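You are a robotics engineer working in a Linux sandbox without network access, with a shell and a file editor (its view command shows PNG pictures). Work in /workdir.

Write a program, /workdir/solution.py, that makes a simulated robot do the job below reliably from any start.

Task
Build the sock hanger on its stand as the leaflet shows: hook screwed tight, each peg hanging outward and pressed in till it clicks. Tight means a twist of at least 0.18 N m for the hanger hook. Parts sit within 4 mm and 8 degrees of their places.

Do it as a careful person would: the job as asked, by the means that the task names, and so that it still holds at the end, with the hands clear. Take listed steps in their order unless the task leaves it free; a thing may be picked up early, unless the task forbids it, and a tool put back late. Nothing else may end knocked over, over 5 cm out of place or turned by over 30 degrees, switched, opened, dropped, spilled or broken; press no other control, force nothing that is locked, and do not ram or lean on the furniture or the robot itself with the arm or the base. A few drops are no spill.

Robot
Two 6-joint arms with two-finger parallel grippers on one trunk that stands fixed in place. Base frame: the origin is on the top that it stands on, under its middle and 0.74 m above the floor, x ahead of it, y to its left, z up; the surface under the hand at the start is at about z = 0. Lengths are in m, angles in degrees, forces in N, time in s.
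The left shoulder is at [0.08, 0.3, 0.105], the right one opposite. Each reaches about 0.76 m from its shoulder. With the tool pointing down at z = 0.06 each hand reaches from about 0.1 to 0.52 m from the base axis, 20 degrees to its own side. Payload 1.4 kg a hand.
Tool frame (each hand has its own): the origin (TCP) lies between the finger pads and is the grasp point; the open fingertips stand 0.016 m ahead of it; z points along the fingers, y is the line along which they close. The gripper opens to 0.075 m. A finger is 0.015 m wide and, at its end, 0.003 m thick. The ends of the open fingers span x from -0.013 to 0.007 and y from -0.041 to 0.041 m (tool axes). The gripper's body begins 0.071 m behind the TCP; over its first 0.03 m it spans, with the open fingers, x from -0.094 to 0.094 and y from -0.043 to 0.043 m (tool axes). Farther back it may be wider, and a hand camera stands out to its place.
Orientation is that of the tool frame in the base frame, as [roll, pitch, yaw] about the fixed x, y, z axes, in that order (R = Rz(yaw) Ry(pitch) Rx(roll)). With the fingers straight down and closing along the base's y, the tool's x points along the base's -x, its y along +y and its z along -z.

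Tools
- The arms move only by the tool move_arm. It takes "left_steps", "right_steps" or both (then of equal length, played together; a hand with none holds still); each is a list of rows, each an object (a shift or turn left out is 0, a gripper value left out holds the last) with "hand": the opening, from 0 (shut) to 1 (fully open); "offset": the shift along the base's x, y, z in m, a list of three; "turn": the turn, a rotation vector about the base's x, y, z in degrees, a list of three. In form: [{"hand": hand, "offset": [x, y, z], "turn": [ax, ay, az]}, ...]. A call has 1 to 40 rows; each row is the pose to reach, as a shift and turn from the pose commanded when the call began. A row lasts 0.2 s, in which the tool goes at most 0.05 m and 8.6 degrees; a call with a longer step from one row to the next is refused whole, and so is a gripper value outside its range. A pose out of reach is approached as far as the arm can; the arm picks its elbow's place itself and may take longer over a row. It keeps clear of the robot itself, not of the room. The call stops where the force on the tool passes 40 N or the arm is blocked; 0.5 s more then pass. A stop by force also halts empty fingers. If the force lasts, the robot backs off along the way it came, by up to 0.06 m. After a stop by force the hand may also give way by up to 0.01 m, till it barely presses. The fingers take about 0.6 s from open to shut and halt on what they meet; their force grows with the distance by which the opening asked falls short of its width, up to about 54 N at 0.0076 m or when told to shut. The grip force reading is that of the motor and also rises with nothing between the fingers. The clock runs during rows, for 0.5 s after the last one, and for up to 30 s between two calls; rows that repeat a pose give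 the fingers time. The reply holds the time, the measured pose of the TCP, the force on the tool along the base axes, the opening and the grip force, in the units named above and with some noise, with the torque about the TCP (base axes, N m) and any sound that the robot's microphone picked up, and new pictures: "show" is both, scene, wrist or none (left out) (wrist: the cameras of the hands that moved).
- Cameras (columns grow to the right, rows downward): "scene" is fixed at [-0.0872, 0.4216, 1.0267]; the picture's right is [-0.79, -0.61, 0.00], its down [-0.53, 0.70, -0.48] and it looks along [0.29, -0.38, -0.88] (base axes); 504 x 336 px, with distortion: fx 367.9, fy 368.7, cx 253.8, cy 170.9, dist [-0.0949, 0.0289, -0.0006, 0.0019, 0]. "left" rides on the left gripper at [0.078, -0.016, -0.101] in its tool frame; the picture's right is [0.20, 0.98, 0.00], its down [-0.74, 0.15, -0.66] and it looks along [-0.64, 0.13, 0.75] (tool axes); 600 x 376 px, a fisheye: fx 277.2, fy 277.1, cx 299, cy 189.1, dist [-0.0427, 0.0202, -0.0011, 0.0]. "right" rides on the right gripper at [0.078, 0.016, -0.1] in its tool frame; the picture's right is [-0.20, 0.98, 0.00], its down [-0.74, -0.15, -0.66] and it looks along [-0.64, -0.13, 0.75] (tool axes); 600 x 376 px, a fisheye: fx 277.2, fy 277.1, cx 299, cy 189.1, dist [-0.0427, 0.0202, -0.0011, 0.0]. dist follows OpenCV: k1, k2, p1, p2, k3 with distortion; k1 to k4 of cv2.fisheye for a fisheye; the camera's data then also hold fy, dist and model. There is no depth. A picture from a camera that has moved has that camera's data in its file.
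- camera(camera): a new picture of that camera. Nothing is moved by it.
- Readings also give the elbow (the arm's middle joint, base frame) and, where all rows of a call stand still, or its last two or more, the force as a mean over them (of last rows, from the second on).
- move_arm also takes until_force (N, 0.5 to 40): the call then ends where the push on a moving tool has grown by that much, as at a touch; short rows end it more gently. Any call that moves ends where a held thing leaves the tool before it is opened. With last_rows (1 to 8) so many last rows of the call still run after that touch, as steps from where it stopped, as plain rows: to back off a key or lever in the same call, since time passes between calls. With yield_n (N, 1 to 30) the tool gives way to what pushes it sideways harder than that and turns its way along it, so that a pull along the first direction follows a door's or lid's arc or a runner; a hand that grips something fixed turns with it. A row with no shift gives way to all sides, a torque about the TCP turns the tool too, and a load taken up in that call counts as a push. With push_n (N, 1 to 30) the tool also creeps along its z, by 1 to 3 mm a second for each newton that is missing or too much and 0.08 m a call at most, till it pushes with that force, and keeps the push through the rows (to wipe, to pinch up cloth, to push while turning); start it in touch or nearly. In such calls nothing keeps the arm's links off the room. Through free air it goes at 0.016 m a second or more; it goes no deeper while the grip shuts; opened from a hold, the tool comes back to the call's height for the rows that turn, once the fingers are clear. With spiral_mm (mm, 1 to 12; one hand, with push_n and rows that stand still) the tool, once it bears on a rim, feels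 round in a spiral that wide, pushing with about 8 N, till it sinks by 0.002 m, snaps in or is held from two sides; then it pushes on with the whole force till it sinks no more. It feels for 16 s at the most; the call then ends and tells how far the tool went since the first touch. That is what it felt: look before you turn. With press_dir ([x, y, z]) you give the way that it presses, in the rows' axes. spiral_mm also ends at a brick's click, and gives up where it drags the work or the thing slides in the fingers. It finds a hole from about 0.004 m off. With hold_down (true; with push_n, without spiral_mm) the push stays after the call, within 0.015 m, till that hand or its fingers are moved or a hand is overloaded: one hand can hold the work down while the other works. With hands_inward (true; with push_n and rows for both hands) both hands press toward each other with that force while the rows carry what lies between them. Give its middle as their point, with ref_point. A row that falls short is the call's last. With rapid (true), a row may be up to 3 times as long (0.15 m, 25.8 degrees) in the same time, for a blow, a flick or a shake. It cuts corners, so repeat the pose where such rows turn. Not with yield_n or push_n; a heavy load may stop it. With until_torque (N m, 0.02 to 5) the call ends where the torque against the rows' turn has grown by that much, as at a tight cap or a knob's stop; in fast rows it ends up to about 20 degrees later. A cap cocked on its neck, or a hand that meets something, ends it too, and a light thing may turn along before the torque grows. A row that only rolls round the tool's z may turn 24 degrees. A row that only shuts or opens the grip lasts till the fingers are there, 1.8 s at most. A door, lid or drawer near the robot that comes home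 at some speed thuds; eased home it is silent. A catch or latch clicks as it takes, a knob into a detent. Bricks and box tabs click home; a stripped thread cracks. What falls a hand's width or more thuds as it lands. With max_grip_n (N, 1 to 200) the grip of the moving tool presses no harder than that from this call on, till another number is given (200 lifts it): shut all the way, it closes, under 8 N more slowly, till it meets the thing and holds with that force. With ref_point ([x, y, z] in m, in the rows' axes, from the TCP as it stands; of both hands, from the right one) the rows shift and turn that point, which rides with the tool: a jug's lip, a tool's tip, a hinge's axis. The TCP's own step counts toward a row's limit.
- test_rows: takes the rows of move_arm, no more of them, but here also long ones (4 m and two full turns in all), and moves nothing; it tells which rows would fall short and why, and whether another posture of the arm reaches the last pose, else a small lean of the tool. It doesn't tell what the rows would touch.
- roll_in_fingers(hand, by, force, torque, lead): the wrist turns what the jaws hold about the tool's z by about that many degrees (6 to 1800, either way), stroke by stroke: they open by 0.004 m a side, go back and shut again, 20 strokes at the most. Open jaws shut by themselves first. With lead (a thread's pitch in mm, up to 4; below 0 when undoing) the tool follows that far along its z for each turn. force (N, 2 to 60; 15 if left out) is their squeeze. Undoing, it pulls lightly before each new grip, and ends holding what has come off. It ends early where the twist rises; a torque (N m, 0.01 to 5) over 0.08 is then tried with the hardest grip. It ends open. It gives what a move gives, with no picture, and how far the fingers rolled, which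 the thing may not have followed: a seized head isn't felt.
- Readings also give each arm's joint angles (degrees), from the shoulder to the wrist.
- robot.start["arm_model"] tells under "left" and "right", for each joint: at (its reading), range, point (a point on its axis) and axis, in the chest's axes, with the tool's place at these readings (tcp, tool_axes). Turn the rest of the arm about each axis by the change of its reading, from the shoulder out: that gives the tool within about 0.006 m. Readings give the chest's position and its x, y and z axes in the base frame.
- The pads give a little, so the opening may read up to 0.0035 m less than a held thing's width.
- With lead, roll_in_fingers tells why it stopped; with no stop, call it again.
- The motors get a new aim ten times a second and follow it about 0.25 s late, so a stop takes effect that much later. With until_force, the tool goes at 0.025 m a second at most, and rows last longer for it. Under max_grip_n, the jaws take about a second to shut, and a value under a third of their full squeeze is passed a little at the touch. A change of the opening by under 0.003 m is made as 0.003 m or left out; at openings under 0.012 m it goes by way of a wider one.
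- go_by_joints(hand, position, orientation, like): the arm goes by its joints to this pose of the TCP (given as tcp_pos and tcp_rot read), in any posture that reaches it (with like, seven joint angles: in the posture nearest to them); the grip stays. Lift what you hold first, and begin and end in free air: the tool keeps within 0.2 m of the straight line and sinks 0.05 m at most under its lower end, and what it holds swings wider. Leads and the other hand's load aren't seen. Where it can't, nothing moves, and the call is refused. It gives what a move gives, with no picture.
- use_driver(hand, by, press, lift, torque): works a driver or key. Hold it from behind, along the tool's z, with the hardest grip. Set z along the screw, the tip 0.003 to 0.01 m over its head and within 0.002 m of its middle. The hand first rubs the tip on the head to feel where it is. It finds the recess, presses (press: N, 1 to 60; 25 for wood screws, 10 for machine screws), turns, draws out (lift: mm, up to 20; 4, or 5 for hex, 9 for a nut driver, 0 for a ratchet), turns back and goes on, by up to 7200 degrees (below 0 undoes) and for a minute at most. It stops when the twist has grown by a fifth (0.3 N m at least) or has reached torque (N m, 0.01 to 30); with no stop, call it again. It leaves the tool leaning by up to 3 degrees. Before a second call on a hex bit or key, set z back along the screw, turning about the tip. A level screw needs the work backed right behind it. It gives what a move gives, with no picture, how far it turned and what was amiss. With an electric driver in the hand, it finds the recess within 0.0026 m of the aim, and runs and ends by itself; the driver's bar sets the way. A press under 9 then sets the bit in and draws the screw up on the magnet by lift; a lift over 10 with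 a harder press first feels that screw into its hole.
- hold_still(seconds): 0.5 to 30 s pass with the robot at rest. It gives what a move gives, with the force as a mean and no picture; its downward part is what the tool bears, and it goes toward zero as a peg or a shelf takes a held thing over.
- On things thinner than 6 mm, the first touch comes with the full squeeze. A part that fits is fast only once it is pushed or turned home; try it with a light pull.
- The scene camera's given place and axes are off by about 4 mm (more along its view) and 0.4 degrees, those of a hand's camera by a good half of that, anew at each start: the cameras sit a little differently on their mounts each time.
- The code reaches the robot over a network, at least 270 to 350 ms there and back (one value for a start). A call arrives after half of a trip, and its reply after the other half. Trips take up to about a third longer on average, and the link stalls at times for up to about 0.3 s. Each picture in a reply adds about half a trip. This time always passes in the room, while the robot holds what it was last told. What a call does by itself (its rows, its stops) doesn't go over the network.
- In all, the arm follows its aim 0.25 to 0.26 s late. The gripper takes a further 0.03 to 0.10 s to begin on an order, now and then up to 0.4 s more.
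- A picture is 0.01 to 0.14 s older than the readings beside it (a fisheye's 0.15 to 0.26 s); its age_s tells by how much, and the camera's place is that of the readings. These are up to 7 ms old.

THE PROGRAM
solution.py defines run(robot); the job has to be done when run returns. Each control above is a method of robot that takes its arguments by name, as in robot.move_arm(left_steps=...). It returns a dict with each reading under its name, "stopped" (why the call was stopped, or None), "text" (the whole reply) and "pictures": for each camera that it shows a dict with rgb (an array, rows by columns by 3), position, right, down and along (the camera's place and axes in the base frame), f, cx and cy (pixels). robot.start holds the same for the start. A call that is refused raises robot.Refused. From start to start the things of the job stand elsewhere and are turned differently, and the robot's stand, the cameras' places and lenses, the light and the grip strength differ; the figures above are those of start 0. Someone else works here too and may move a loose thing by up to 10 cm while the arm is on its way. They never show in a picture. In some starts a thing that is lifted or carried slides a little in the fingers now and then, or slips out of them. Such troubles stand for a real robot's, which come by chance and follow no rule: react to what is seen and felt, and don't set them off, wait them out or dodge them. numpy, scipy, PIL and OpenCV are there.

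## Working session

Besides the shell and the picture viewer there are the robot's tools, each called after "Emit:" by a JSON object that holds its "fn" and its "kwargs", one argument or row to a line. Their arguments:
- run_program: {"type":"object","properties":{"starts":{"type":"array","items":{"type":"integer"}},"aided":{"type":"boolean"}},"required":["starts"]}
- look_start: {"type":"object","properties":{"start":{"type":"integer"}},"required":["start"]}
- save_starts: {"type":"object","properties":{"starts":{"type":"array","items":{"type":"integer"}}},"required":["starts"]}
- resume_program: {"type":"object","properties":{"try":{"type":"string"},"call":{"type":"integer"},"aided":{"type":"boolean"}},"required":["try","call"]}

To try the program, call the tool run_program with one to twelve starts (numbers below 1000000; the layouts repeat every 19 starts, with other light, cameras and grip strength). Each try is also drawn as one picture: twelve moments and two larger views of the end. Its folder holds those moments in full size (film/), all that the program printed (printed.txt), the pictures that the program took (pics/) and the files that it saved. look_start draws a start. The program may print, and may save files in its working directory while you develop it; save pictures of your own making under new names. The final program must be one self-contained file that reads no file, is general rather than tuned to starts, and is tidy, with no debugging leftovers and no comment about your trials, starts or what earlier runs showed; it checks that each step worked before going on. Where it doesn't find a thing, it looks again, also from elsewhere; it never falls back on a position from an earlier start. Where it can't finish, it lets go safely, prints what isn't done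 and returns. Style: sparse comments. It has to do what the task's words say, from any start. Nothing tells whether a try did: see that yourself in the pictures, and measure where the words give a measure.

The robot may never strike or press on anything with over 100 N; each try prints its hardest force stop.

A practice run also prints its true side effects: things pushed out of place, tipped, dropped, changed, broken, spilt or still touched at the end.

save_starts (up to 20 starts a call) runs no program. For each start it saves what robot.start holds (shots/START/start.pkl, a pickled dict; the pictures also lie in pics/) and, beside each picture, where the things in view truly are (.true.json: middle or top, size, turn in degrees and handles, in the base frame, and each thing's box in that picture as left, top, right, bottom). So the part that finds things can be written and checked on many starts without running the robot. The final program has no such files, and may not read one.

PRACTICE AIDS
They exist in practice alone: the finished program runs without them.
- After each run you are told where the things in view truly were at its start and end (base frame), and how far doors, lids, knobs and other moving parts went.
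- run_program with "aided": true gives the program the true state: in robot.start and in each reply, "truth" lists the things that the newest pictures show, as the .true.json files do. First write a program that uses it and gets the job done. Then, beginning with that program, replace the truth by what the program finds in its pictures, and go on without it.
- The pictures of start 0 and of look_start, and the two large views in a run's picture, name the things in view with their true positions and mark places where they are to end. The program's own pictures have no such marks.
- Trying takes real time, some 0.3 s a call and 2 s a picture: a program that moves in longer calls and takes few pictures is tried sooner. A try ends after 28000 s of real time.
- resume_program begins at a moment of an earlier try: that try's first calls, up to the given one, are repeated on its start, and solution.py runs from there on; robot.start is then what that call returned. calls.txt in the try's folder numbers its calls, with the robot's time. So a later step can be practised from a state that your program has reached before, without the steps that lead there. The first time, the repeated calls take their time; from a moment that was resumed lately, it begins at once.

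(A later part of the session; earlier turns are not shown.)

```bash
cd /workdir; cat src/g_hand.py src/h_kinds.py src/i_world.py
```

```text
# ---------------------------------------------------------------- a hand: where it truly is, and moving it

STROKE = 0.075
TRIM = np.array([3, 3, 4, 0.8, 0.8, 0.8]) * UNITS
BASE, JOINT, TOOL, SAG, LASH, LOCAL = (slice(6 * k, 6 * k + 6) for k in range(6))
LOCAL_DOUBT = doubt(0.7, 0.7, 0.7, 0.25, 0.25, 0.25)


class Trouble(Exception):
    """A step went wrong in a way that trying again may mend."""


class Lost(Trouble):
    """A part is not where it was thought to be."""

    def __init__(self, thing, why):
        super().__init__(f"the {thing.kind.name} {why}")
        self.thing = thing


class Hand:
    """The readings are some millimetres and degrees off; a Kalman filter learns that error from the pictures."""

    def __init__(self, robot, name):
        self.robot, self.name = robot, name
        self.chain = Chain(robot.start["arm_model"][name], np.array(robot.start["chest position"]))
        self.error = np.zeros(36)
        self.cov = block_diag(doubt(8, 8, 5, 1.5, 1.5, 1.5), np.eye(6) * (1.5 * DEG) ** 2, doubt(3, 3, 3, 1, 1, 1),
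                              np.diag(np.array([0.01, 0.15, 0.2, 0.7, 0.7, 0.7]) * DEG) ** 2,
                              np.eye(6) * (0.2 * DEG) ** 2, LOCAL_DOUBT)
        self.lash, self.trim, self.read, self.thing, self.snaps = np.zeros(6), np.zeros(6), None, None, 0
        self.note(robot.start)
        self.sent, self.asked, self.drift = self.read.copy(), self.opening, 0.5
        self.mount = inv(self.read) @ View(robot.start["pictures"][name]).T
        self.mount_cov = doubt(2, 2, 3, 0.2, 0.2, 0.2)

    def note(self, reply):
        def get(key):
            return np.array(reply[f"{self.name}_{key}"], float)

        read = pose(get("tcp_pos"), Rotation.from_euler("xyz", get("tcp_rot"), degrees=True).as_matrix())
        q = get("joint angles")[self.chain.use] * DEG
        if self.read is not None:
            self.lash = np.clip(self.lash + (q - self.q) / (0.3 * DEG), -1, 1)
            step = between(self.read, read)
            keep = math.exp(-norm(step[:3]) / 0.15 - norm(step[3:]) / 0.7)
            self.error[LOCAL] *= keep
            self.cov[LOCAL] *= keep
            self.cov[:, LOCAL] *= keep
            self.cov[LOCAL, LOCAL] += (1 - keep ** 2) * LOCAL_DOUBT
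        self.read, self.q, self.opening = read, q, float(get("grip_width"))
        self.force, self.torque = get("force"), get("torque")
        self.snaps += any("heard" in line and ("snap" in line or "click" in line) for line in reply["text"].splitlines())

    def corrected(self, read, q, lash=0.0):
        T, points, axes = self.chain.frames(q)
        weights = np.array([[0, 0.65, 0.65, 0, 0, 0], [0, 0, 0.5, 0.5, 0, 0], [0, 0, 0, 0, 0.7, 0.7]]) * 9.8
        load = np.zeros(6)
        for w, last in zip(weights, (1, 2, 5)):
            arm = w @ points - w.sum() * points[:last + 1]
            load[:last + 1] += axes[:last + 1, 1] * arm[:, 0] - axes[:last + 1, 0] * arm[:, 1]
        e = self.error
        bent = self.chain.tool(q + e[JOINT] + e[SAG] * load + e[LASH] * lash)
        base = nudge(pose(self.chain.base), e[BASE]) @ pose(-self.chain.base)
        return nudge(base @ bent @ inv(T) @ read, e[TOOL] + e[LOCAL]), points, axes, load

    @property
    def T(self):
        return self.corrected(self.read, self.q, self.lash)[0]

    def reach(self, T, rounds=4):
        """The reading and the joint angles at which the tool truly is at T; None, None if too far."""
        read = T
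        for _ in range(rounds):
            q = self.chain.solve(read)
            if q is None:
                return None, None
            read = T @ inv(self.corrected(read, q, self.lash if rounds > 2 else 0.0)[0]) @ read
        return read, self.chain.solve(read)

    def room(self, T):
        rough = self.chain.room(self.chain.solve(T))
        return rough if not -12 * DEG < rough < 24 * DEG else self.chain.room(self.reach(T, 1)[1])

    def eye(self):
        """The camera as a body to fit, with the doubt that the filter has about it."""
        T, points, axes, load = self.corrected(self.read, self.q, self.lash)
        back = block_diag(T[:3, :3].T, T[:3, :3].T)
        J = back @ np.vstack([np.cross(axes, T[:3, 3] - points).T, axes.T])
        base = np.block([[np.eye(3), np.cross(np.eye(3), T[:3, 3] - self.chain.base).T], [np.zeros((3, 3)), np.eye(3)]])
        self.slope = np.hstack([back @ base, J, np.eye(6), J * load, J * self.lash, np.eye(6)])
        cov = self.slope @ self.cov @ self.slope.T + doubt(0.1, 0.1, 0.1, 0.04, 0.04, 0.04)
        return Body([], T @ self.mount, cov, pivot=inv(self.mount))

    def learn(self, eye):
        gain = self.cov @ self.slope.T @ inv(eye.cov)
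        self.error = self.error + gain @ eye.off()
        self.cov = self.cov - gain @ (eye.cov - eye.left) @ gain.T

    def fingers(self, opening):
        return [(shapes[side], shift(0, side * opening / 2, 0)) for shapes in (FINGERS, FINGER_BASES) for side in (1, -1)]

    def shapes(self, T, opening):
        own = self.fingers(opening) + [(WRIST, np.eye(4)), (CAMERA_ROD, np.eye(4)), (CAMERA, self.mount)]
        return [(s, T @ L) for s, L in own]

    def bones(self, q):
        """Points along the arm from its elbow to its gripper."""
        T, points, _ = self.chain.frames(q)
        joints = [points[2], points[3], self.chain.wrist_at(T), apply(T, (-0.04, 0, -0.1))]
        return np.vstack([np.linspace(a, b, n) for a, b, n in zip(joints, joints[1:], (8, 3, 3))])

    def links(self):
        _, points, axes = self.chain.frames(self.q)
        out = self.shapes(self.T, self.opening)
        for a, b in zip(points[1:3], points[2:4]):
            x = (b - a) / norm(b - a)
            out.append((LINK, pose(a, square_up(np.array([x, axes[1], np.cross(x, axes[1])]).T))))
        return out

    def width(self):
        return max(self.opening, self.thing.grasp.width) if self.thing else self.opening

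    def view(self, reply):
        view = View(reply["pictures"][self.name])
        own = self.fingers(self.width()) + [(WRIST, np.eye(4))]
        view.free[view.cover([(s, inv(self.mount) @ L) for s, L in own], 3)] = 0
        return view

    def find_fingers(self, reply):
        """Learns the camera's place on the gripper from the empty fingers in a picture."""
        view = View(reply["pictures"][self.name])
        view.free[280:] = 0
        eye = Body([], self.mount, self.mount_cov)
        fingers = [Body(self.fingers(self.opening)[:2], np.eye(4), weight=0.3)]
        search(view, eye, fingers, eye, count=150, blur=4)
        if refine(view, eye, fingers, reaches=(3, 2)) > 0.4:
            self.error[TOOL] += between(eye.T @ inv(self.mount), np.eye(4))
            self.mount, self.mount_cov = eye.T, eye.left + doubt(0.2, 0.2, 0.3, 0.01, 0.01, 0.01)

    def rows(self, poses, opening=None):
        rows = []
        for T in poses:
            row = {"offset": (T[:3, 3] - self.sent[:3, 3]).tolist(),
                   "turn": (rotvec(T[:3, :3] @ self.sent[:3, :3].T) / DEG).tolist()}
            rows.append(row if opening is None else dict(row, hand=min(1.0, max(0.0, opening / STROKE))))
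        return rows

    def send(self, poses, opening=None, picture=False, **options):
        """Commands poses (as readings). Returns the reply; after a stop the command is taken to be the reading."""
        poses = list(poses) + [poses[-1]] * (2 if picture else 0)
        for k in range(0, len(poses), 40):
            part, last = poses[k:k + 40], k + 40 >= len(poses)
            shown = {"show": "wrist"} if picture and last else {}
            try:
                reply = self.robot.move_arm(**{f"{self.name}_steps": self.rows(part, opening)}, **shown, **options)
            except self.robot.Refused as refusal:
                raise Trouble(f"a move was refused: {refusal}") from None
            self.note(reply)
            self.asked = self.asked if opening is None else opening
            self.sent = part[-1]
            if reply["stopped"]:
                self.sent, self.trim, self.drift = self.read.copy(), np.zeros(6), 1.0
                break
        if self.thing and self.asked == 0 and self.opening < 0.4 * self.thing.grasp.width:
            raise Lost(self.let_go(), "slipped out of the fingers")
        return reply

    def take(self, thing, grasp, T):
        thing.T, thing.taken, thing.hand, thing.grasp, self.thing = T, T, self, grasp, thing

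    def let_go(self):
        thing = self.thing
        thing.T, thing.hand, self.thing = self.T @ thing.T, None, None
        return thing

    def steps(self, goal, step=0.03, turn=7 * DEG, start=None):
        start = self.sent if start is None else start
        d = between(start, goal)
        n = int(max(norm(d[:3]) / step, norm(d[3:]) / turn)) + 1
        return [blend(start, goal, (k + 1) / n) for k in range(n)]

    def command(self, T):
        """What to command for a true pose, allowing for how the arm has lately fallen short."""
        read, q = self.reach(T)
        if self.chain.room(q) < -0.5 * DEG:
            raise Trouble("a place is out of reach")
        return pose(read[:3, 3] + self.trim[:3], rot(self.trim[3:]) @ read[:3, :3])

    def go(self, T, step=0.02, touching=False, **options):
        """Straight to a true pose."""
        self.trim *= math.exp(-norm(self.miss(T)) / 0.05)
        reply = self.send(self.steps(self.command(T), step), **options)
        if not touching and not reply["stopped"]:
            short = np.r_[-self.miss(T), rotvec(T[:3, :3] @ self.T[:3, :3].T)]
            self.trim = np.clip(self.trim + 0.7 * short, -TRIM, TRIM)
        return reply

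    def wiggle(self, T, radius, point, twist=0.0, turns=3, **options):
        """Circles round a pose, first wider and then closer again, turning to and fro about a point of the tool."""
        poses, centre, start = [], pose(apply(T, point)), self.command(T) @ inv(T)
        for s in np.arange(1, 6 * turns + 1) / (6 * turns):
            size, a = math.sin(math.pi * s ** 1.5) ** 0.7 if s < 1 else 0.0, 2 * math.pi * turns * s
            move = flat(size * radius * math.cos(a), size * radius * math.sin(a), 0, size * twist * math.sin(1.5 * a))
            poses.append(start @ centre @ move @ inv(centre) @ T)
        return self.send(self.steps(poses[0]) + poses[1:], **options)

    def sweep(self, T, centre, angle, **options):
        """From a pose round an upright axis."""
        n = int(abs(angle) / (8.3 * DEG)) + 1
        poses = [self.sent]
        for k in range(1, n + 1):
            poses += self.steps(self.command(swung(T, centre, angle * k / n)), turn=8.5 * DEG, start=poses[-1])
        return self.send(poses, **options)

    def bear(self, T, force):
        """From a touch at T, pushes down harder step by step till something snaps in, gives way, or takes the force."""
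        depth, snaps = 0.008, self.snaps
        while depth < 0.11 and self.room(raised(T, -depth)) > 0:
            stopped = self.go(raised(T, -depth), 0.004, True)["stopped"]
            if stopped or self.snaps > snaps or self.force[2] > force or norm(self.miss(T) / (5, 5, 8)) > MM:
                break
            depth += min(0.012, 4.5 * depth / max(self.force[2], 1.0))

    def miss(self, T, point=(0, 0, 0)):
        return apply(self.T, point) - apply(T, point)

    def settle(self, T, within, point=(0, 0, 0), tries=5):
        """Goes on correcting till a point that rides with the tool is within so many millimetres."""
        for _ in range(tries):
            if norm(self.miss(T, point) / within) < MM and norm(between(self.T, T)[3:]) < 0.9 * DEG:
                return
            self.go(T)

    def grip(self, opening, **options):
        return self.send([self.sent] * 2, opening, **options)


# ---------------------------------------------------------------- kinds of part, and ways to hold them

class Grasp:
    """The tool's pose in a part's frame, from where the fingertips end (mm) and how the tool points (degrees).
    A rough grasp only serves to carry the part to where it can be taken better."""

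    def __init__(self, tip, heading, tilt, width, cost=0.0, spare=7, frame=np.eye(4), rough=False):
        R = aim(heading * DEG, tilt * DEG)
        low = (6 if tilt >= 0 else -6) * R[2, 0]
        self.T = frame @ pose((np.array(tip) - R @ (1, 0, 15.5) - low * UP) * MM, R)
        self.width, self.open, self.cost = width * MM, (width + 2 * spare) * MM, cost
        self.name, self.rough = (tuple(tip), heading, tilt), rough


class Kind:
    """hover: how far over its grasp a hand stops to look; lift: how far the part first goes straight up;
    entry: how far over its place it may first catch; tip: the point of it that has to find the way in;
    proud: how far over its place it rests until it is screwed or pressed home; held: its doubt in the fingers."""

    def __init__(self, name, shape, count, hover, lift, entry, tip, grasps, period=2 * math.pi, proud=0.0,
                 held=doubt(1.5, 0.5, 1.5, 0.6, 3, 0.8)):
        self.name, self.shape, self.count, self.period, self.proud, self.held = name, shape, count, period, proud, held
        self.hover, self.lift, self.entry, self.tip = hover, lift, entry, np.array(tip)
        self.grasps = sorted(grasps, key=lambda g: g.cost)
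        self.rests = [pose((0, 0, -shape.box[0][2]))]

    def rested(self, T):
        """The nearest pose in which the part rests on the table."""
        rest = max(self.rests, key=lambda rest: rest[2, :3] @ T[2, :3])
        turned = flat(0, 0, 0, yaw_of(T @ inv(rest))) @ rest
        return shift(*(apply(T, self.shape.middle) - apply(turned, self.shape.middle))[:2], 0) @ turned


def lean_cost(tilt, best):
    return abs(tilt - best) / 20 + max(0, -tilt) / 20


def hook_grasp(quarter, tilt):
    """By the ring's faces for an even quarter, by its rim for an odd one."""
    x, y = rot(UP * quarter * math.pi / 2)[:2, 0] * 8
    z, width = ((68, 8), (55, 54.5))[quarter % 2]
    return Grasp((x, y, z), 90 * quarter, tilt, width, lean_cost(tilt, 40), 10.2)


ARMS = Kind("arm", ARM, 8, 0.04, 0.022, 0.0112, (0.003, 0, 0), [
    Grasp((x, 0, 2), heading, tilt, 11.7, lean_cost(tilt, 20) + abs(x - 38) / 15 + heading / 400)
    for x in (38, 26, 56, 12, 70) for heading in (0, 180) for tilt in range(-20, 46, 10)] + [
    Grasp((0, 0, -2.5), heading, tilt, 13, 2 + abs(roll) / 6 + lean_cost(tilt, 10) + abs(x - 45) / 30, 6,
          pose((x * MM, 0, 0.0058 + abs(roll) * 4e-5), rot((roll * DEG, 0, 0))), rough=True)
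    for x in (45, 68, 20) for heading in (0, 180) for tilt in (-10, 5, 20, 35) for roll in (-24, -16, -8, 8, 16, 24)])
HUBS = Kind("hub", HUB, 1, 0.05, 0.025, 0.0138, (0, 0, 0), [
    Grasp((0, 0, 33.5), heading, tilt, 14.1, lean_cost(tilt, 25), 10)
    for heading in range(0, 360, 15) for tilt in range(5, 46, 10)], 45 * DEG)
COVERS = Kind("cover", COVER, 1, 0.04, 0.025, 0.030, (0, 0, 0), [
    Grasp((0, 0, 5.5), heading, tilt, 27.4, lean_cost(tilt, 25), 10)
    for heading in range(0, 360, 15) for tilt in range(5, 46, 10)], 0.0)
HOOKS = Kind("hook", HOOK, 1, 0.045, 0.02, 0.012, (0, 0, 0), [
    hook_grasp(quarter, tilt) for quarter in range(4) for tilt in range(20, 56, 5)], proud=0.0082)
PEGS = Kind("peg", PEG, 8, 0.035, 0.026, 0.010, (0, 0, -0.01), [
    Grasp((x, 0, 1.5), heading, tilt, 11.7, x / 25 + lean_cost(tilt, 25), 6)
    for x in (3, 17) for heading in (0, 180) for tilt in range(-25, 76, 10)] + [
    Grasp((0, 0, 0), heading, tilt, 19.7, 1 + lean / 7 + lean_cost(tilt, 25), 6, pose((0.021, 0, z), rot((0, -lean * DEG, 0))))
    for lean, z in ((0, 0.0085), (7, 0.0095)) for heading in (90, 270) for tilt in range(-25, 76, 10)],
    proud=0.0035, held=doubt(0.6, 0.25, 0.6, 0.3, 1.0, 0.3))
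KINDS = (HUBS, ARMS, COVERS, HOOKS, PEGS)


# ---------------------------------------------------------------- what stands where

ON_TABLE = doubt(8, 8, 0.15, 0.1, 0.1, 10)
ASKEW = doubt(4, 4, 4, 7, 7, 7)


def on_table(spots):
    return (spots[:, 0] > 0.0) & (spots[:, 0] < 0.75) & (np.abs(spots[:, 1]) < 0.8)


class Thing:
    """A part or a fixture. While it is held, T is its pose in the tool's frame; racked is its pose in the rack's."""

    def __init__(self, shape, T, kind=None, cov=None):
        self.shape, self.T, self.kind, self.cov = shape, T, kind, cov
        self.racked = self.taken = self.grasp = self.hand = None
        self.built = self.fast = self.askew = False
        self.sure, self.tried = 0.0, []

    def middle(self):
        return apply(self.T, self.shape.middle)

    def hold(self):
        """Its grasp as it really is."""
        grasp = copy.copy(self.grasp)
        grasp.T = inv(self.T)
        return grasp

    def body(self, cov):
        """For fitting; the doubt is along upright axes through its middle."""
        return Body(self.shape, self.T, cov, pivot=inv(self.T) @ flat(*self.middle(), yaw_of(self.T)))


class World:
    def __init__(self, hands):
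        self.hands, self.things, self.lost = hands, [], []
        self.stand = self.leaflet = self.rack = None
        self.sides = np.array([-0.42, 0.42])

    def of(self, kind, built=None):
        return [t for t in self.things if t.kind is kind and built in (None, t.built)]

    def fixtures(self):
        return [t for t in (self.stand, self.leaflet, self.rack) if t]

    def standing(self, but=()):
        return [t for t in self.fixtures() + self.things if t.hand is None and t not in but]

    def blockers(self, but=()):
        return [Body(t.shape, t.T) for t in self.standing(but)]

    def mask_robot(self, view, camera, hands):
        view.free[view.cover([(s, inv(camera) @ T) for h in hands for s, T in h.links()], 1)] = 0

    def find_sides(self, view):
        """How far the table is seen to go to the right and to the left; a wall may stand there."""
        x, y = np.mgrid[0.0:0.7:0.01, -1.0:1.0:0.005]
        uv = view.project(apply(inv(view.T), np.stack([x, y, 0 * x], -1)))
        r, g, b = np.log(view.sample(view.soft, uv) + 6).transpose(2, 0, 1)
        free = view.is_free(uv)
        middle = free & (np.abs(y) < 0.3) & (x < 0.45)
        wood = free & (np.abs(r - b - np.median((r - b)[middle])) < 0.15) & (np.abs(r - g - np.median((r - g)[middle])) < 0.07)
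        table = y[0][wood.sum(0) >= np.maximum(5, 0.35 * free.sum(0))]
        if len(table):
            self.sides = np.array([min(self.sides[0], table.min()), max(self.sides[1], table.max())])

    def scan(self, view, eye, shape, places, yaws, cov, tries=4):
        """The best fit of something that stands on the table at one of many places."""
        use = np.flatnonzero(shape.N1[:, 2] + shape.N2[:, 2] > (0.3 if shape is STAND else -2))
        use = use[::1 + len(use) // 90]
        M, found = inv(eye.T) @ batch_poses(np.c_[places, np.zeros((len(places), 4))]), []
        for yaw in yaws:
            R = rot(UP * yaw)
            gain = nearness(view, M, shape.P[use] @ R.T, shape.along[use] @ R.T, None, 2.0)
            for _ in range(tries):
                k = np.argmax(gain)
                found.append((gain[k], flat(*places[k], 0, yaw)))
                gain[norm(places - places[k], axis=1) < 0.02] = 0
        bodies = [Body(shape, T, cov) for _, T in sorted(found, key=lambda f: -f[0])[:2 * tries]]
        body = max(bodies, key=lambda b: search(view, eye, [b], b, self.blockers(), count=60, rounds=5, blur=3))
        body.prior = body.T.copy()
        refine(view, eye, [body], self.blockers())
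        return body

    def find_fixtures(self, view, eye):
        def grid(x0, x1, y0, y1, step):
            return np.mgrid[x0:x1:step, y0:y1:step].reshape(2, -1).T

        if not self.stand:
            body = self.scan(view, eye, STAND, grid(0.2, 0.62, -0.45, 0.5, 0.007), np.array([0, 30, -30]) * DEG,
                             doubt(6, 6, 0.1, 0.01, 0.01, 12))
            if body.score < 0.55:
                return
            self.stand = Thing(STAND, flat(*body.T[:2, 3], 0, wrap(yaw_of(body.T), 90 * DEG)))
        x, y = self.stand.T[:2, 3]
        if not self.leaflet:
            body = self.scan(view, eye, LEAFLET, grid(x + 0.08, x + 0.3, y - 0.25, y + 0.25, 0.005),
                             np.arange(-15, 16, 2) * DEG, doubt(4, 4, 0.1, 0.01, 0.01, 1.5))
            if body.score < 0.4:
                return
            self.leaflet = Thing(LEAFLET, flat(*body.T[:2, 3], 0, yaw_of(body.T)), cov=doubt(3, 3, 0.1, 0.1, 0.1, 0.7))
        if not self.rack:
            self.find_rack(view, eye)

    def unexplained(self, view, eye, colour, but=()):
        """The pixels of a colour that nothing known accounts for."""
        known = [(t.shape, t.T) for t in self.standing(but) if t.shape.colour == colour or t is self.leaflet]
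        known += [(t.shape, t.hand.T @ t.T) for t in self.things if t.hand]
        return (view.colour(colour) > 0.5) & (view.free > 0) & ~view.cover([(s, inv(eye.T) @ T) for s, T in known], 2)

    def find_rack(self, view, eye):
        v, u = np.nonzero(self.unexplained(view, eye, "yellow"))
        spots = view.on_level(eye.T, np.c_[u, v], 0.055)[:, :2] if len(u) else np.zeros((0, 2))
        spots = spots[on_table(spots)]
        if len(spots) < 60:
            return
        shapes = [(RACK, np.eye(4)), (HOOK, HOOK_ON_RACK)] + [(PEG, L) for L in PEGS_IN_RACK]
        middle, cov = shift(0.05, 0.075, 0), doubt(20, 30, 0.1, 0.01, 0.01, 7)
        bodies = [Body(shapes, flat(*np.median(spots, 0), 0, yaw) @ inv(middle), cov, pivot=middle)
                  for yaw in np.arange(0, 360, 15) * DEG]
        body = max(bodies, key=lambda b: search(view, eye, [b], b, count=80, rounds=3, blur=3))
        body.prior = body.T.copy()
        search(view, eye, [body], body, cov=doubt(6, 25, 0.1, 0.01, 0.01, 3), blur=3)
        if refine(view, eye, [body]) > 0.35:
            self.rack = Thing(RACK, flat(*body.T[:2, 3], 0, yaw_of(body.T)), cov=doubt(4, 4, 0.1, 0.1, 0.1, 1))
            for shape, L in shapes[1:]:
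                self.things.append(Thing(shape, self.rack.T @ L, PEGS if shape is PEG else HOOKS))
                self.things[-1].racked, self.things[-1].sure = L, 0.8

    def judge(self, view, eye, body, blob, blockers):
        """How well a fitted body explains a patch of colour and the edges in it, and how much of it shows."""
        whole = view.cover(body.placed(eye))
        own = whole & (view.free > 0) & (blob | ~view.cover([p for b in blockers for p in b.placed(eye)], 2))
        drawn = np.ones(blob.shape, np.uint8)
        for part in edge_points(view, eye, [body], blockers)[0]:
            u, v = np.rint(part[2]).astype(int).T
            drawn[v, u] = 0
        near = cv2.distanceTransform(drawn, cv2.DIST_L2, 3)
        edges = view.edge_pixels() & (cv2.dilate(blob.astype(np.uint8), np.ones((3, 3))) > 0) & (view.free > 0)
        explained = np.mean(near[edges] < 3) if edges.any() else 0.0
        match = (body.score * explained * (own & blob).sum() / max(1, (own | blob).sum())) ** (1 / 3)
        return match, (own & blob).sum() / max(1, whole.sum())

    def identify(self, view, eye, blob, kinds, but=()):
        """The part that fits a patch of colour best, resting on the table or lying askew near where one was lost."""
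        v, u = np.nonzero(blob)
        blockers, best, solid = self.blockers(but), (0.0, None), Obstacles((t.shape, t.T) for t in self.fixtures())
        for kind in kinds:
            trials = []
            for rest in kind.rests:
                middle = apply(rest, kind.shape.middle)
                spots = view.on_level(eye.T, np.c_[u, v], middle[2])[:, :2]
                centre = spots.mean(0)
                pixel = norm(np.r_[centre, 0] - eye.T[:3, 3]) / view.f[0]
                if not on_table(centre[None])[0] or not 0.3 < norm(spots - centre, axis=1).max() / kind.shape.radius < 2.2:
                    continue
                for yaw in np.arange(0, kind.period + 1e-6 if rest is kind.rests[0] else 7, 15 * DEG)[:24]:
                    thing = Thing(kind.shape, flat(*centre, 0, yaw) @ shift(-middle[0], -middle[1], 0) @ rest, kind)
                    body = thing.body(ON_TABLE)
                    trials.append((search(view, eye, [body], body, count=40, rounds=3, blur=max(2.0, 0.004 / pixel)), thing, body))
            trials = sorted(trials, key=lambda t: -t[0])[:5]
            for old in self.lost if view.fisheye else ():
                if old.kind is kind and view.cover([(kind.shape, inv(eye.T) @ old.T)], 8)[blob].any():
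                    for _ in range(4):
                        thing = Thing(kind.shape, old.T, kind)
                        body, thing.askew = thing.body(ASKEW), True
                        trials.append((search(view, eye, [body], body, blockers, blur=8), thing, body))
            for _, thing, body in trials:
                body.prior = body.T.copy()
                search(view, eye, [body], body, blockers, 0.15 * body.cov, count=60, rounds=5, blur=3)
                refine(view, eye, [body], blockers, reaches=(3, 2))
                match, shown = self.judge(view, eye, body, blob, blockers)
                if thing.askew:
                    match -= 0.03 + max(0.0, -0.003 - lowest([(kind.shape, body.T)])) / 0.01
                elif view.fisheye and solid.gap([(kind.shape, body.T)], 0.001, -0.003) < -0.003:
                    match -= 0.2
                if match > best[0]:
                    thing.T, thing.sure = body.T, match * min(1.0, shown + 0.15)
                    best = match, thing
        return best[1] if best[0] > 0.6 else None

    def discover(self, view, eye):
        """Adds the parts that show in a picture and are missing or only guessed at so far."""
        still = Body([], eye.T)
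        for colour in ("blue", "teal", "yellow"):
            kinds = [k for k in KINDS if k.shape.colour == colour and sum(t.sure > 0.7 for t in self.of(k)) < k.count]
            guessed = [t for t in self.things if t.kind in kinds and t.sure <= 0.7]
            n, labels, stats, _ = cv2.connectedComponentsWithStats(self.unexplained(view, still, colour, guessed).astype(np.uint8))
            for k in sorted(range(1, n), key=lambda k: -stats[k, 4])[:12]:
                thing = self.identify(view, still, labels == k, kinds, guessed) if stats[k, 4] >= 25 else None
                if thing:
                    self.add(thing)

    def add(self, thing):
        same = [t for t in self.things if t.shape.colour == thing.shape.colour and t.hand is None
                and (Obstacles([(t.shape, t.T)]).gap([(thing.shape, thing.T)]) < 0 or norm(t.middle() - thing.middle()) < 0.02)]
        if all(t.sure < thing.sure and not t.built for t in same):
            self.things = [t for t in self.things if t not in same] + [thing]
            if len(self.of(thing.kind)) > thing.kind.count:
                self.things.remove(min(self.of(thing.kind, False), key=lambda t: t.sure))

    def lose(self, thing):
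        self.things.remove(thing)
        self.lost = self.lost[-3:] + [thing]

    def missing(self):
        return [kind for kind in KINDS if len(self.of(kind)) < kind.count]

    def complete(self):
        return all(sum(t.sure > 0.7 for t in self.of(k)) == k.count for k in KINDS)
```

```bash
cd /workdir; cat src/k_skills.py src/l_choose.py
```

```text
# ---------------------------------------------------------------- looking, travelling, picking up

JOSTLED = doubt(0.3, 0.3, 0.05, 0.05, 0.05, 0.5)
SLID = doubt(5, 0.1, 5, 0.1, 10, 0.1)
PLAY = doubt(1, 1, 0.2, 0.2, 0.2, 1.2)
SEATED = doubt(1, 1, 1.5, 1.5, 1.5, 1.5)
WIDE_OPEN = 0.055
FITS = 0.44


class Skills:
    def __init__(self, robot):
        self.robot = robot
        self.hands = [Hand(robot, name) for name in HANDS]
        self.world, self.busy, self.seen = World(self.hands), None, None

    def other(self, hand):
        return self.hands[hand is self.hands[0]]

    def look(self, hand, reply=None, focus=None, spread=ON_TABLE):
        """Fits what is known to a picture of a hand's camera. Returns the bodies by thing."""
        world = self.world
        if reply is None or hand.name not in reply["pictures"]:
            reply = self.robot.camera(camera=hand.name)
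        view, eye = hand.view(reply), hand.eye()
        world.mask_robot(view, eye.T, [self.other(hand)])

        def shows(thing):
            X = apply(inv(eye.T), thing.middle())
            return norm(X) < 0.3 + 2 * thing.shape.radius and X[2] > 0.4 * norm(X) - thing.shape.radius

        def known():
            bodies = {t: t.body(t.cov + JOSTLED if t.built else t.cov) for t in shown
                      if (t.built or t.kind is None) and t is not focus}
            racked = [t for t in shown if t.racked is not None and t is not focus and world.rack in bodies]
            for t in racked:
                bodies[world.rack].shapes.append((t.shape, t.racked))
            if hand.thing:
                bodies[hand.thing] = self.held_body(hand, hand.thing.taken)
            return bodies, [Body(t.shape, t.T) for t in shown if t not in bodies and t is not focus and t not in racked]

        shown = [t for t in world.standing() if shows(t)]
        bodies, blockers = known()
        anchors = [b for t, b in bodies.items() if t is not world.leaflet]
        unsure = math.sqrt(np.trace(eye.cov[:3, :3]) + 0.12 ** 2 * np.trace(eye.cov[3:, 3:]))
        if unsure > 0.002:
            tries = []
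            for _ in range(3 if unsure > 0.006 else 1):
                eye.T = eye.prior.copy()
                tries.append((search(view, eye, anchors, eye, blockers, blur=min(8.0, 2 + 700 * unsure)), eye.T))
            value, eye.T = max(tries, key=lambda t: t[0])
            if value < 0.45:
                eye.T = eye.prior.copy()
        if world.of(HOOKS, True) and world.stand in bodies:
            self.follow_hanger(view, eye, bodies)
            bodies, blockers = known()
        rest = list(bodies.values()) + blockers
        if focus:
            bodies[focus] = self.find(view, eye, focus, rest, spread, min(unsure, 0.01))
        if hand.thing:
            bodies[hand.thing] = self.follow_held(view, Body([], eye.T), hand, [b for b in rest if not b.held])
        refine(view, eye, list(bodies.values()), blockers)
        if any(b.score > FITS and b.seen > 30 for b in bodies.values() if not b.held):
            hand.learn(eye)
        for t, b in bodies.items():
            if b.score > FITS and b.seen > 25 and b.cov is not None:
                t.T = hand.mount @ b.T if b.held else b.T
                if t.built or t.kind is None:
                    t.cov = b.left + doubt(0.1, 0.1, 0.02, 0.02, 0.02, 0.05)
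        for t in world.things:
            if t.racked is not None and t is not focus:
                t.T = world.rack.T @ t.racked
        self.seen = view, eye
        return bodies

    def held_body(self, hand, T):
        return Body(hand.thing.shape, inv(hand.mount) @ T, hand.thing.kind.held, True, inv(T))

    def follow_held(self, view, eye, hand, others):
        """The held part as it was taken, unless the picture fits clearly better with it slid between the fingers."""
        body, slid = self.held_body(hand, hand.thing.taken), self.held_body(hand, hand.thing.T)
        search(view, eye, [body], body, others, count=100, rounds=5, blur=4)
        refine(view, eye, [body], others, reaches=(3, 2))
        search(view, eye, [slid], slid, others, SLID, blur=10)
        slid = self.held_body(hand, hand.mount @ slid.T)
        refine(view, eye, [slid], others, reaches=(3, 2))
        if slid.score > max(FITS, body.score + 0.04 + 4 / (slid.seen + 1)) and slid.seen > 0.6 * body.seen:
            hand.thing.taken = hand.mount @ slid.T
            return slid
        return body

    def follow_hanger(self, view, eye, bodies):
        """The hanger has some play in the stand; moves all its parts by what a picture shows of that."""
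        stand, parts = self.world.stand, [t for t in self.world.things if t.built and t.hand is None]
        firm = [t for t in parts if t.kind in (ARMS, COVERS)]
        whole = Body([(t.shape, t.T) for t in firm], np.eye(4), PLAY, pivot=raised(stand.T, 0.09))
        others = [b for t, b in bodies.items() if t not in firm and t is not stand]
        if search(view, eye, [whole], whole, others + [bodies[stand]], count=100, rounds=5, blur=4) > 0.4:
            refine(view, eye, [whole, bodies[stand]], others, reaches=(3, 2))
        if whole.score > 0.5 and whole.seen > 80:
            for t in parts:
                t.T = whole.T @ t.T

    def find(self, view, eye, thing, blockers, spread, unsure):
        """Searches round where a thing was; an arm is also tried end for end."""
        starts = [thing.T]
        if thing.kind is ARMS and not thing.built and thing.sure < 1:
            starts.append(swung(thing.T, thing.middle(), math.pi))
        best = None
        for T in starts:
            body = Thing(thing.shape, T).body(spread)
            cov = spread + doubt(*[400 * unsure] * 3, *[100 * unsure] * 3)
            value = search(view, eye, [body], body, blockers, cov, blur=8 if spread[0, 0] > 1e-5 else 4)
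            if best is None or value > best[0]:
                best = value, body
        body = best[1]
        d = body.off() * (1 if spread is ASKEW else np.array([1, 1, 0, 0, 0, 1]))
        body.prior = nudge(body.prior @ body.pivot, d) @ inv(body.pivot)
        return body

    def travel(self, hand, T, opening=None, picture=False, but=()):
        """To a true pose, round everything that is known."""
        read, q = hand.reach(T)
        if hand.chain.room(q) < 0:
            raise Trouble("a place is out of reach")
        span = hand.width() if opening is None else max(opening, hand.opening)
        other = self.other(hand)
        path = route(hand, q, obstacles(self.world, hand, but), span, other.bones(other.q))
        poses, fix = [], inv(hand.chain.tool(hand.q)) @ hand.read
        for a, b in zip(path, path[1:]):
            track = [hand.chain.tool(a + (b - a) * s) @ fix for s in np.linspace(0, 1, 9)]
            d = np.array([between(A, B) for A, B in zip(track, track[1:])])
            n = int(8 * max(norm(d[:, :3], axis=1).max() / 0.04, norm(d[:, 3:], axis=1).max() / (7.5 * DEG))) + 1
            shares = np.r_[0.4, np.arange(1, n + 1) + 0.2, n + 0.8] / (n + 1)
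            poses += [hand.chain.tool(a + (b - a) * s) @ fix for s in list(shares) + [1]]
        hand.trim[:] = 0
        poses[-1] = read
        rows = []
        for P in poses:
            rows += hand.steps(P, 0.048, 8.4 * DEG, rows[-1] if rows else None)
        reply = hand.send(rows, opening, picture)
        if reply["stopped"]:
            raise Trouble(f"the {hand.name} arm was stopped: {reply['stopped']}")
        hand.sent, hand.drift = blend(hand.sent, hand.read, hand.drift), max(0.1, hand.drift / (1 + hand.drift))
        return reply

    def park(self, hand, azimuth=65):
        """Folds an arm up, high and pointing to its own side as far as the wall allows."""
        walls = Obstacles([], self.world.sides)
        for way in np.arange(azimuth, -40, -5) * DEG * np.sign(hand.chain.base[1]):
            T = pose(hand.chain.base * [1, 1, 0] + rot(UP * way) @ (0.2, 0, 0.3), aim(way, 47 * DEG))
            if walls.gap(hand.shapes(T, STROKE), 0.05) > 0.045:
                break
        if norm(hand.miss(T)) > 0.03:
            self.travel(hand, T)

    def glance(self):
        reply = self.robot.camera(camera="scene")
        view = View(reply["pictures"]["scene"])
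        eye = Body([], view.T)
        self.world.mask_robot(view, view.T, self.hands)
        self.world.find_sides(view)
        self.world.find_fixtures(view, eye)
        if self.world.leaflet:
            self.world.discover(view, eye)

    def survey(self):
        for azimuth in (None, 75, 20, -15):
            if azimuth is not None:
                for hand in self.hands:
                    self.park(hand, azimuth)
            self.glance()
            if self.world.complete():
                return

    def vantage(self, hand, spot, turn=0.0, heights=(0.15, 0.19, 0.23)):
        """A pose from which a hand's camera looks down on a spot of the table, or None."""
        way, around = math.atan2(*(spot[:2] - hand.chain.base[:2])[::-1]), obstacles(self.world, hand)
        for back, tilt in ((0.03, 10), (0.03, 22), (0.07, 22), (0.12, 30), (0.2, 40), (-0.03, 5)):
            for height in heights:
                T = pose(np.r_[spot[:2], height] - rot(UP * way) @ (back, 0, 0), aim(way + turn, tilt * DEG))
                if hand.room(T) > 5 * DEG and around.gap(hand.shapes(T, STROKE), 0.035) > 0.03:
                    return T
        return None

    def get_bearings(self, hand):
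        """Pictures of a fixture from a few sides, from which the filter learns the arm's error."""
        spots = [self.world.stand.middle(), self.world.rack.middle()]
        spot = spots[int(norm((spots[0] - hand.chain.base)[:2]) > 0.55)]
        for turn, height in ((0, 0.2), (45, 0.17), (-45, 0.17)):
            T = self.vantage(hand, spot, turn * DEG, [height])
            if T is not None:
                reply = self.travel(hand, T, STROKE if turn == 0 else WIDE_OPEN, picture=True)
                hand.find_fingers(reply)
                self.scan(hand, reply)

    def inspect(self, spot, turn=0.0):
        """Looks for missing parts round a spot, with the nearer hand."""
        for hand in sorted(self.hands, key=lambda h: norm(h.chain.base[:2] - spot[:2]) - 0.1 * (h is self.busy)):
            T = self.vantage(hand, spot, turn * DEG)
            if T is not None:
                self.use(hand)
                return self.scan(hand, self.travel(hand, T, STROKE, picture=True))

    def scan(self, hand, reply=None):
        self.look(hand, reply)
        self.world.discover(*self.seen)

    def hunt(self, centre):
        """Looks for missing parts: where one last was, from farther off, and then all over the table."""
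        ring = [centre[:2] + offset for offset in circle(0.11, 4, phase=45 * DEG)]
        table = [np.array([x, y]) for x in (0.2, 0.42) for y in np.arange(self.world.sides[0] + 0.15, self.world.sides[1], 0.2)]
        table.sort(key=lambda spot: norm(spot - centre[:2]))
        looks = [(self.scan, self.busy), (self.inspect, centre), (self.glance,), (self.inspect, centre, 50),
                 (self.inspect, centre, -50), (self.survey,)] + [(self.inspect, spot) for spot in ring + table]
        for look, *args in looks:
            if self.world.missing():
                with contextlib.suppress(Trouble):
                    look(*args)

    def use(self, hand):
        self.busy = hand
        self.park(self.other(hand))

    def pick(self, hand, thing, grasp):
        hover = thing.kind.hover
        for _ in range(3):
            reply = self.travel(hand, self.above(hand, thing.T @ grasp.T, hover), max(WIDE_OPEN, grasp.open), picture=True)
            before = thing.T
            self.locate(hand, thing, reply, ASKEW if thing.askew else ON_TABLE)
            if strain(hand, thing.T @ grasp.T, grasp.open, obstacles(self.world, hand, [thing]), thing.kind.lift, 0.2) is None:
                raise Trouble(f"the {thing.kind.name} lies otherwise than it seemed")
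            moved = between(before @ grasp.T, thing.T @ grasp.T)
            if norm(moved[:3]) < 0.02 and norm(moved[3:]) < 15 * DEG:
                break
        hand.go(self.above(hand, thing.T @ grasp.T, 0.7 * hover), opening=grasp.open)
        reply = hand.go(raised(thing.T @ grasp.T, 0.006), step=0.008, picture=True)
        self.locate(hand, thing, reply, SEATED if thing.askew else doubt(2, 2, 0.15, 0.1, 0.1, 2))
        hand.settle(thing.T @ grasp.T, (1.2, 1.2, 1.2), tries=4)
        offset = between(grasp.T, inv(thing.T) @ hand.T) * [1, 0, 1, 0, 1, 0]
        hand.grip(0.0)
        if abs(hand.opening - grasp.width + 0.001) > 0.003:
            hand.grip(grasp.open)
            hand.go(self.above(hand, hand.T, hover))
            raise Lost(thing, "was missed by the fingers")
        hand.take(thing, grasp, inv(nudge(grasp.T, offset)))
        return hand.go(self.above(hand, hand.T, thing.kind.lift), step=0.008)

    def above(self, hand, T, height):
        """As far above a pose as asked, or as the arm gets."""
        for share in (1, 0.85, 0.7, 0.55, 0.4):
            if hand.room(raised(T, share * height)) > 1.5 * DEG:
                break
        return raised(T, share * height)

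    def locate(self, hand, thing, reply, spread):
        body = self.look(hand, reply, thing, spread)[thing]
        if body.score <= FITS or body.seen <= 25:
            raise Lost(thing, "is not where it was")
        thing.sure, thing.cov, thing.racked = 1.0, body.left, None


# ---------------------------------------------------------------- choosing what goes where, and with which hand

DETOUR = 8.0


class Planner:
    """Costs of picking and placing one kind of part, in the world as it stands. Goals are (pose, cost) pairs."""

    def __init__(self, world, kind, caution=1.0):
        self.world, self.kind, self.caution, self.known = world, kind, caution, {}
        self.ways = [(hand, grasp) for grasp in kind.grasps for hand in world.hands]

    def cost(self, hand, grasp, T, rise, but=None):
        if (hand, but) not in self.known:
            self.known[hand, but] = obstacles(self.world, hand, [but], False)
        key = hand, grasp, but, T.tobytes()
            c = strain(hand, T @ grasp.T, grasp.open, self.known[hand, but], rise, self.caution)
            self.known[key] = math.inf if c is None else c + 0.2 * abs(hand.chain.solve(T @ grasp.T)[5])

    def in_the_way(self, T):
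        """The loose things that a part would touch as it is lowered to T."""
        if T.tobytes() not in self.known:
            path = [(self.kind.shape, raised(T, dz)) for dz in (0, 0.01, 0.02)]
            self.known[T.tobytes()] = {t for t in self.world.things if not t.built and t.hand is None
                                       and Obstacles([(t.shape, t.T)]).gap(path, 0.006) < 0.005 * self.caution}
        return self.known[T.tobytes()]

    def picking(self, hand, grasp, thing):
        again = sum(h is hand and g.name[:2] == grasp.name[:2] for h, g in thing.tried)
        return self.cost(hand, grasp, thing.T, self.kind.lift, thing) + again

    def placing(self, hand, grasp, goals, thing):
        best, but = (math.inf, None), thing if thing.hand is None and thing.T[2, 3] > 0.065 else None
        for k, (T, extra) in enumerate(() if grasp.rough else goals):
            if extra < best[0] and self.in_the_way(T) <= {thing}:
                best = min(best, (extra + self.cost(hand, grasp, T, self.kind.entry + 0.007, but), k), key=lambda b: b[0])
        return best

    def direct(self, thing, goals):
        best = math.inf, None, None
        for hand, grasp in self.ways:
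            if grasp.cost >= best[0]:
                break
            c = math.inf if grasp.rough else grasp.cost + self.picking(hand, grasp, thing)
            if c < best[0]:
                c += self.placing(hand, grasp, goals, thing)[0]
                best = min(best, (c, hand, grasp), key=lambda b: b[0])
        return best

    def best_ways(self, cost, count):
        found = []
        for hand, grasp in self.ways:
            if len(found) >= count and grasp.cost > sorted(f[0] for f in found)[count - 1]:
                break
            found.append((grasp.cost + cost(hand, grasp), hand, grasp))
        return sorted((f for f in found if f[0] < math.inf), key=lambda f: f[0])[:count]

    def spots(self, thing, rests):
        """Free places on the table, the nearest to the way from the part to the stand first."""
        kind, start = self.kind, (thing.hand.T @ thing.T if thing.hand else thing.T)[:2, 3]
        places = np.mgrid[0.12:0.5:0.035, -0.5:0.55:0.035].reshape(2, -1).T
        length = norm(places - start, axis=1) + norm(places - self.world.stand.T[:2, 3], axis=1)
        around = obstacles(self.world, None, [thing], False)
        for place in places[np.argsort(length)]:
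            if around.gap([(ROOM, shift(*place, 0))], 0.01) > 0.001:
                for rest in rests:
                    centred = shift(*(apply(rest, kind.shape.middle) * [-1, -1, 0])) @ rest
                    for yaw in np.arange(0, max(kind.period, 0.1) if rest is kind.rests[0] else 6.2, 20 * DEG):
                        T = flat(*place, 0, yaw) @ centred
                        if around.gap([(kind.shape, T)], 0.026) > 0.025:
                            yield T

    def relay(self, thing, firsts, goals):
        """Where to set a part down so that a second grasp can take it to a goal."""
        seconds = self.best_ways(lambda hand, grasp: self.placing(hand, grasp, goals, thing)[0], 16)
        best, found = (math.inf, None, None, None), 0

        def cheapest(ways, T):
            out = math.inf, None, None
            for c, hand, grasp in ways:
                if c < out[0]:
                    out = min(out, (c + self.cost(hand, grasp, T, self.kind.lift, thing), hand, grasp), key=lambda b: b[0])
            return out

        for rest in self.kind.rests:
            def usable(ways):
                return [w for w in ways if (rest @ w[2].T)[2, 2] < -0.3 and abs((rest @ w[2].T)[2, 1]) < 0.45]

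            ones, twos = usable(firsts), usable(seconds)
            for T in self.spots(thing, [rest]) if ones and twos else ():
                second = cheapest(twos, T)[0]
                if second < best[0]:
                    first, hand, grasp = cheapest(ones, T)
                    found += first < math.inf
                    best = min(best, (first + second, hand, grasp, T), key=lambda b: b[0])
                found += 0.02 * (found > 0)
                if found > 20:
                    break
            if found:
                break
        return best

    def next_move(self, things, slots, busy):
        """The part, hand, grasp and slot to go on with, and where to set the part down on the way, if need be."""
        if not things:
            raise Trouble(f"a {self.kind.name} can't be found")
        plans = [[self.direct(t, goals) for goals in slots.values()] for t in things]
        costs = np.minimum(DETOUR, [[p[0] for p in row] for row in plans])
        pairs = list(zip(*linear_sum_assignment(costs)))

        def urgency(pair):
            near = norm((things[pair[0]].middle() - self.world.stand.middle())[:2])
            return 100 * (costs[pair] >= DETOUR) + 0.3 * costs[pair] + 10 * min(near, 0.25) + (plans[pair[0]][pair[1]][1] is not busy)

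        for i, j in sorted(pairs, key=urgency):
            thing, slot, (_, hand, grasp), spot = things[i], list(slots)[j], plans[i][j], None
            if hand is None:
                firsts = self.best_ways(lambda hand, grasp: self.picking(hand, grasp, thing), 16)
                _, hand, grasp, spot = self.relay(thing, firsts, slots[slot])
            if hand:
                return thing, hand, grasp, slot, spot
        raise Trouble(f"no way to get the next {self.kind.name} to its place")
```

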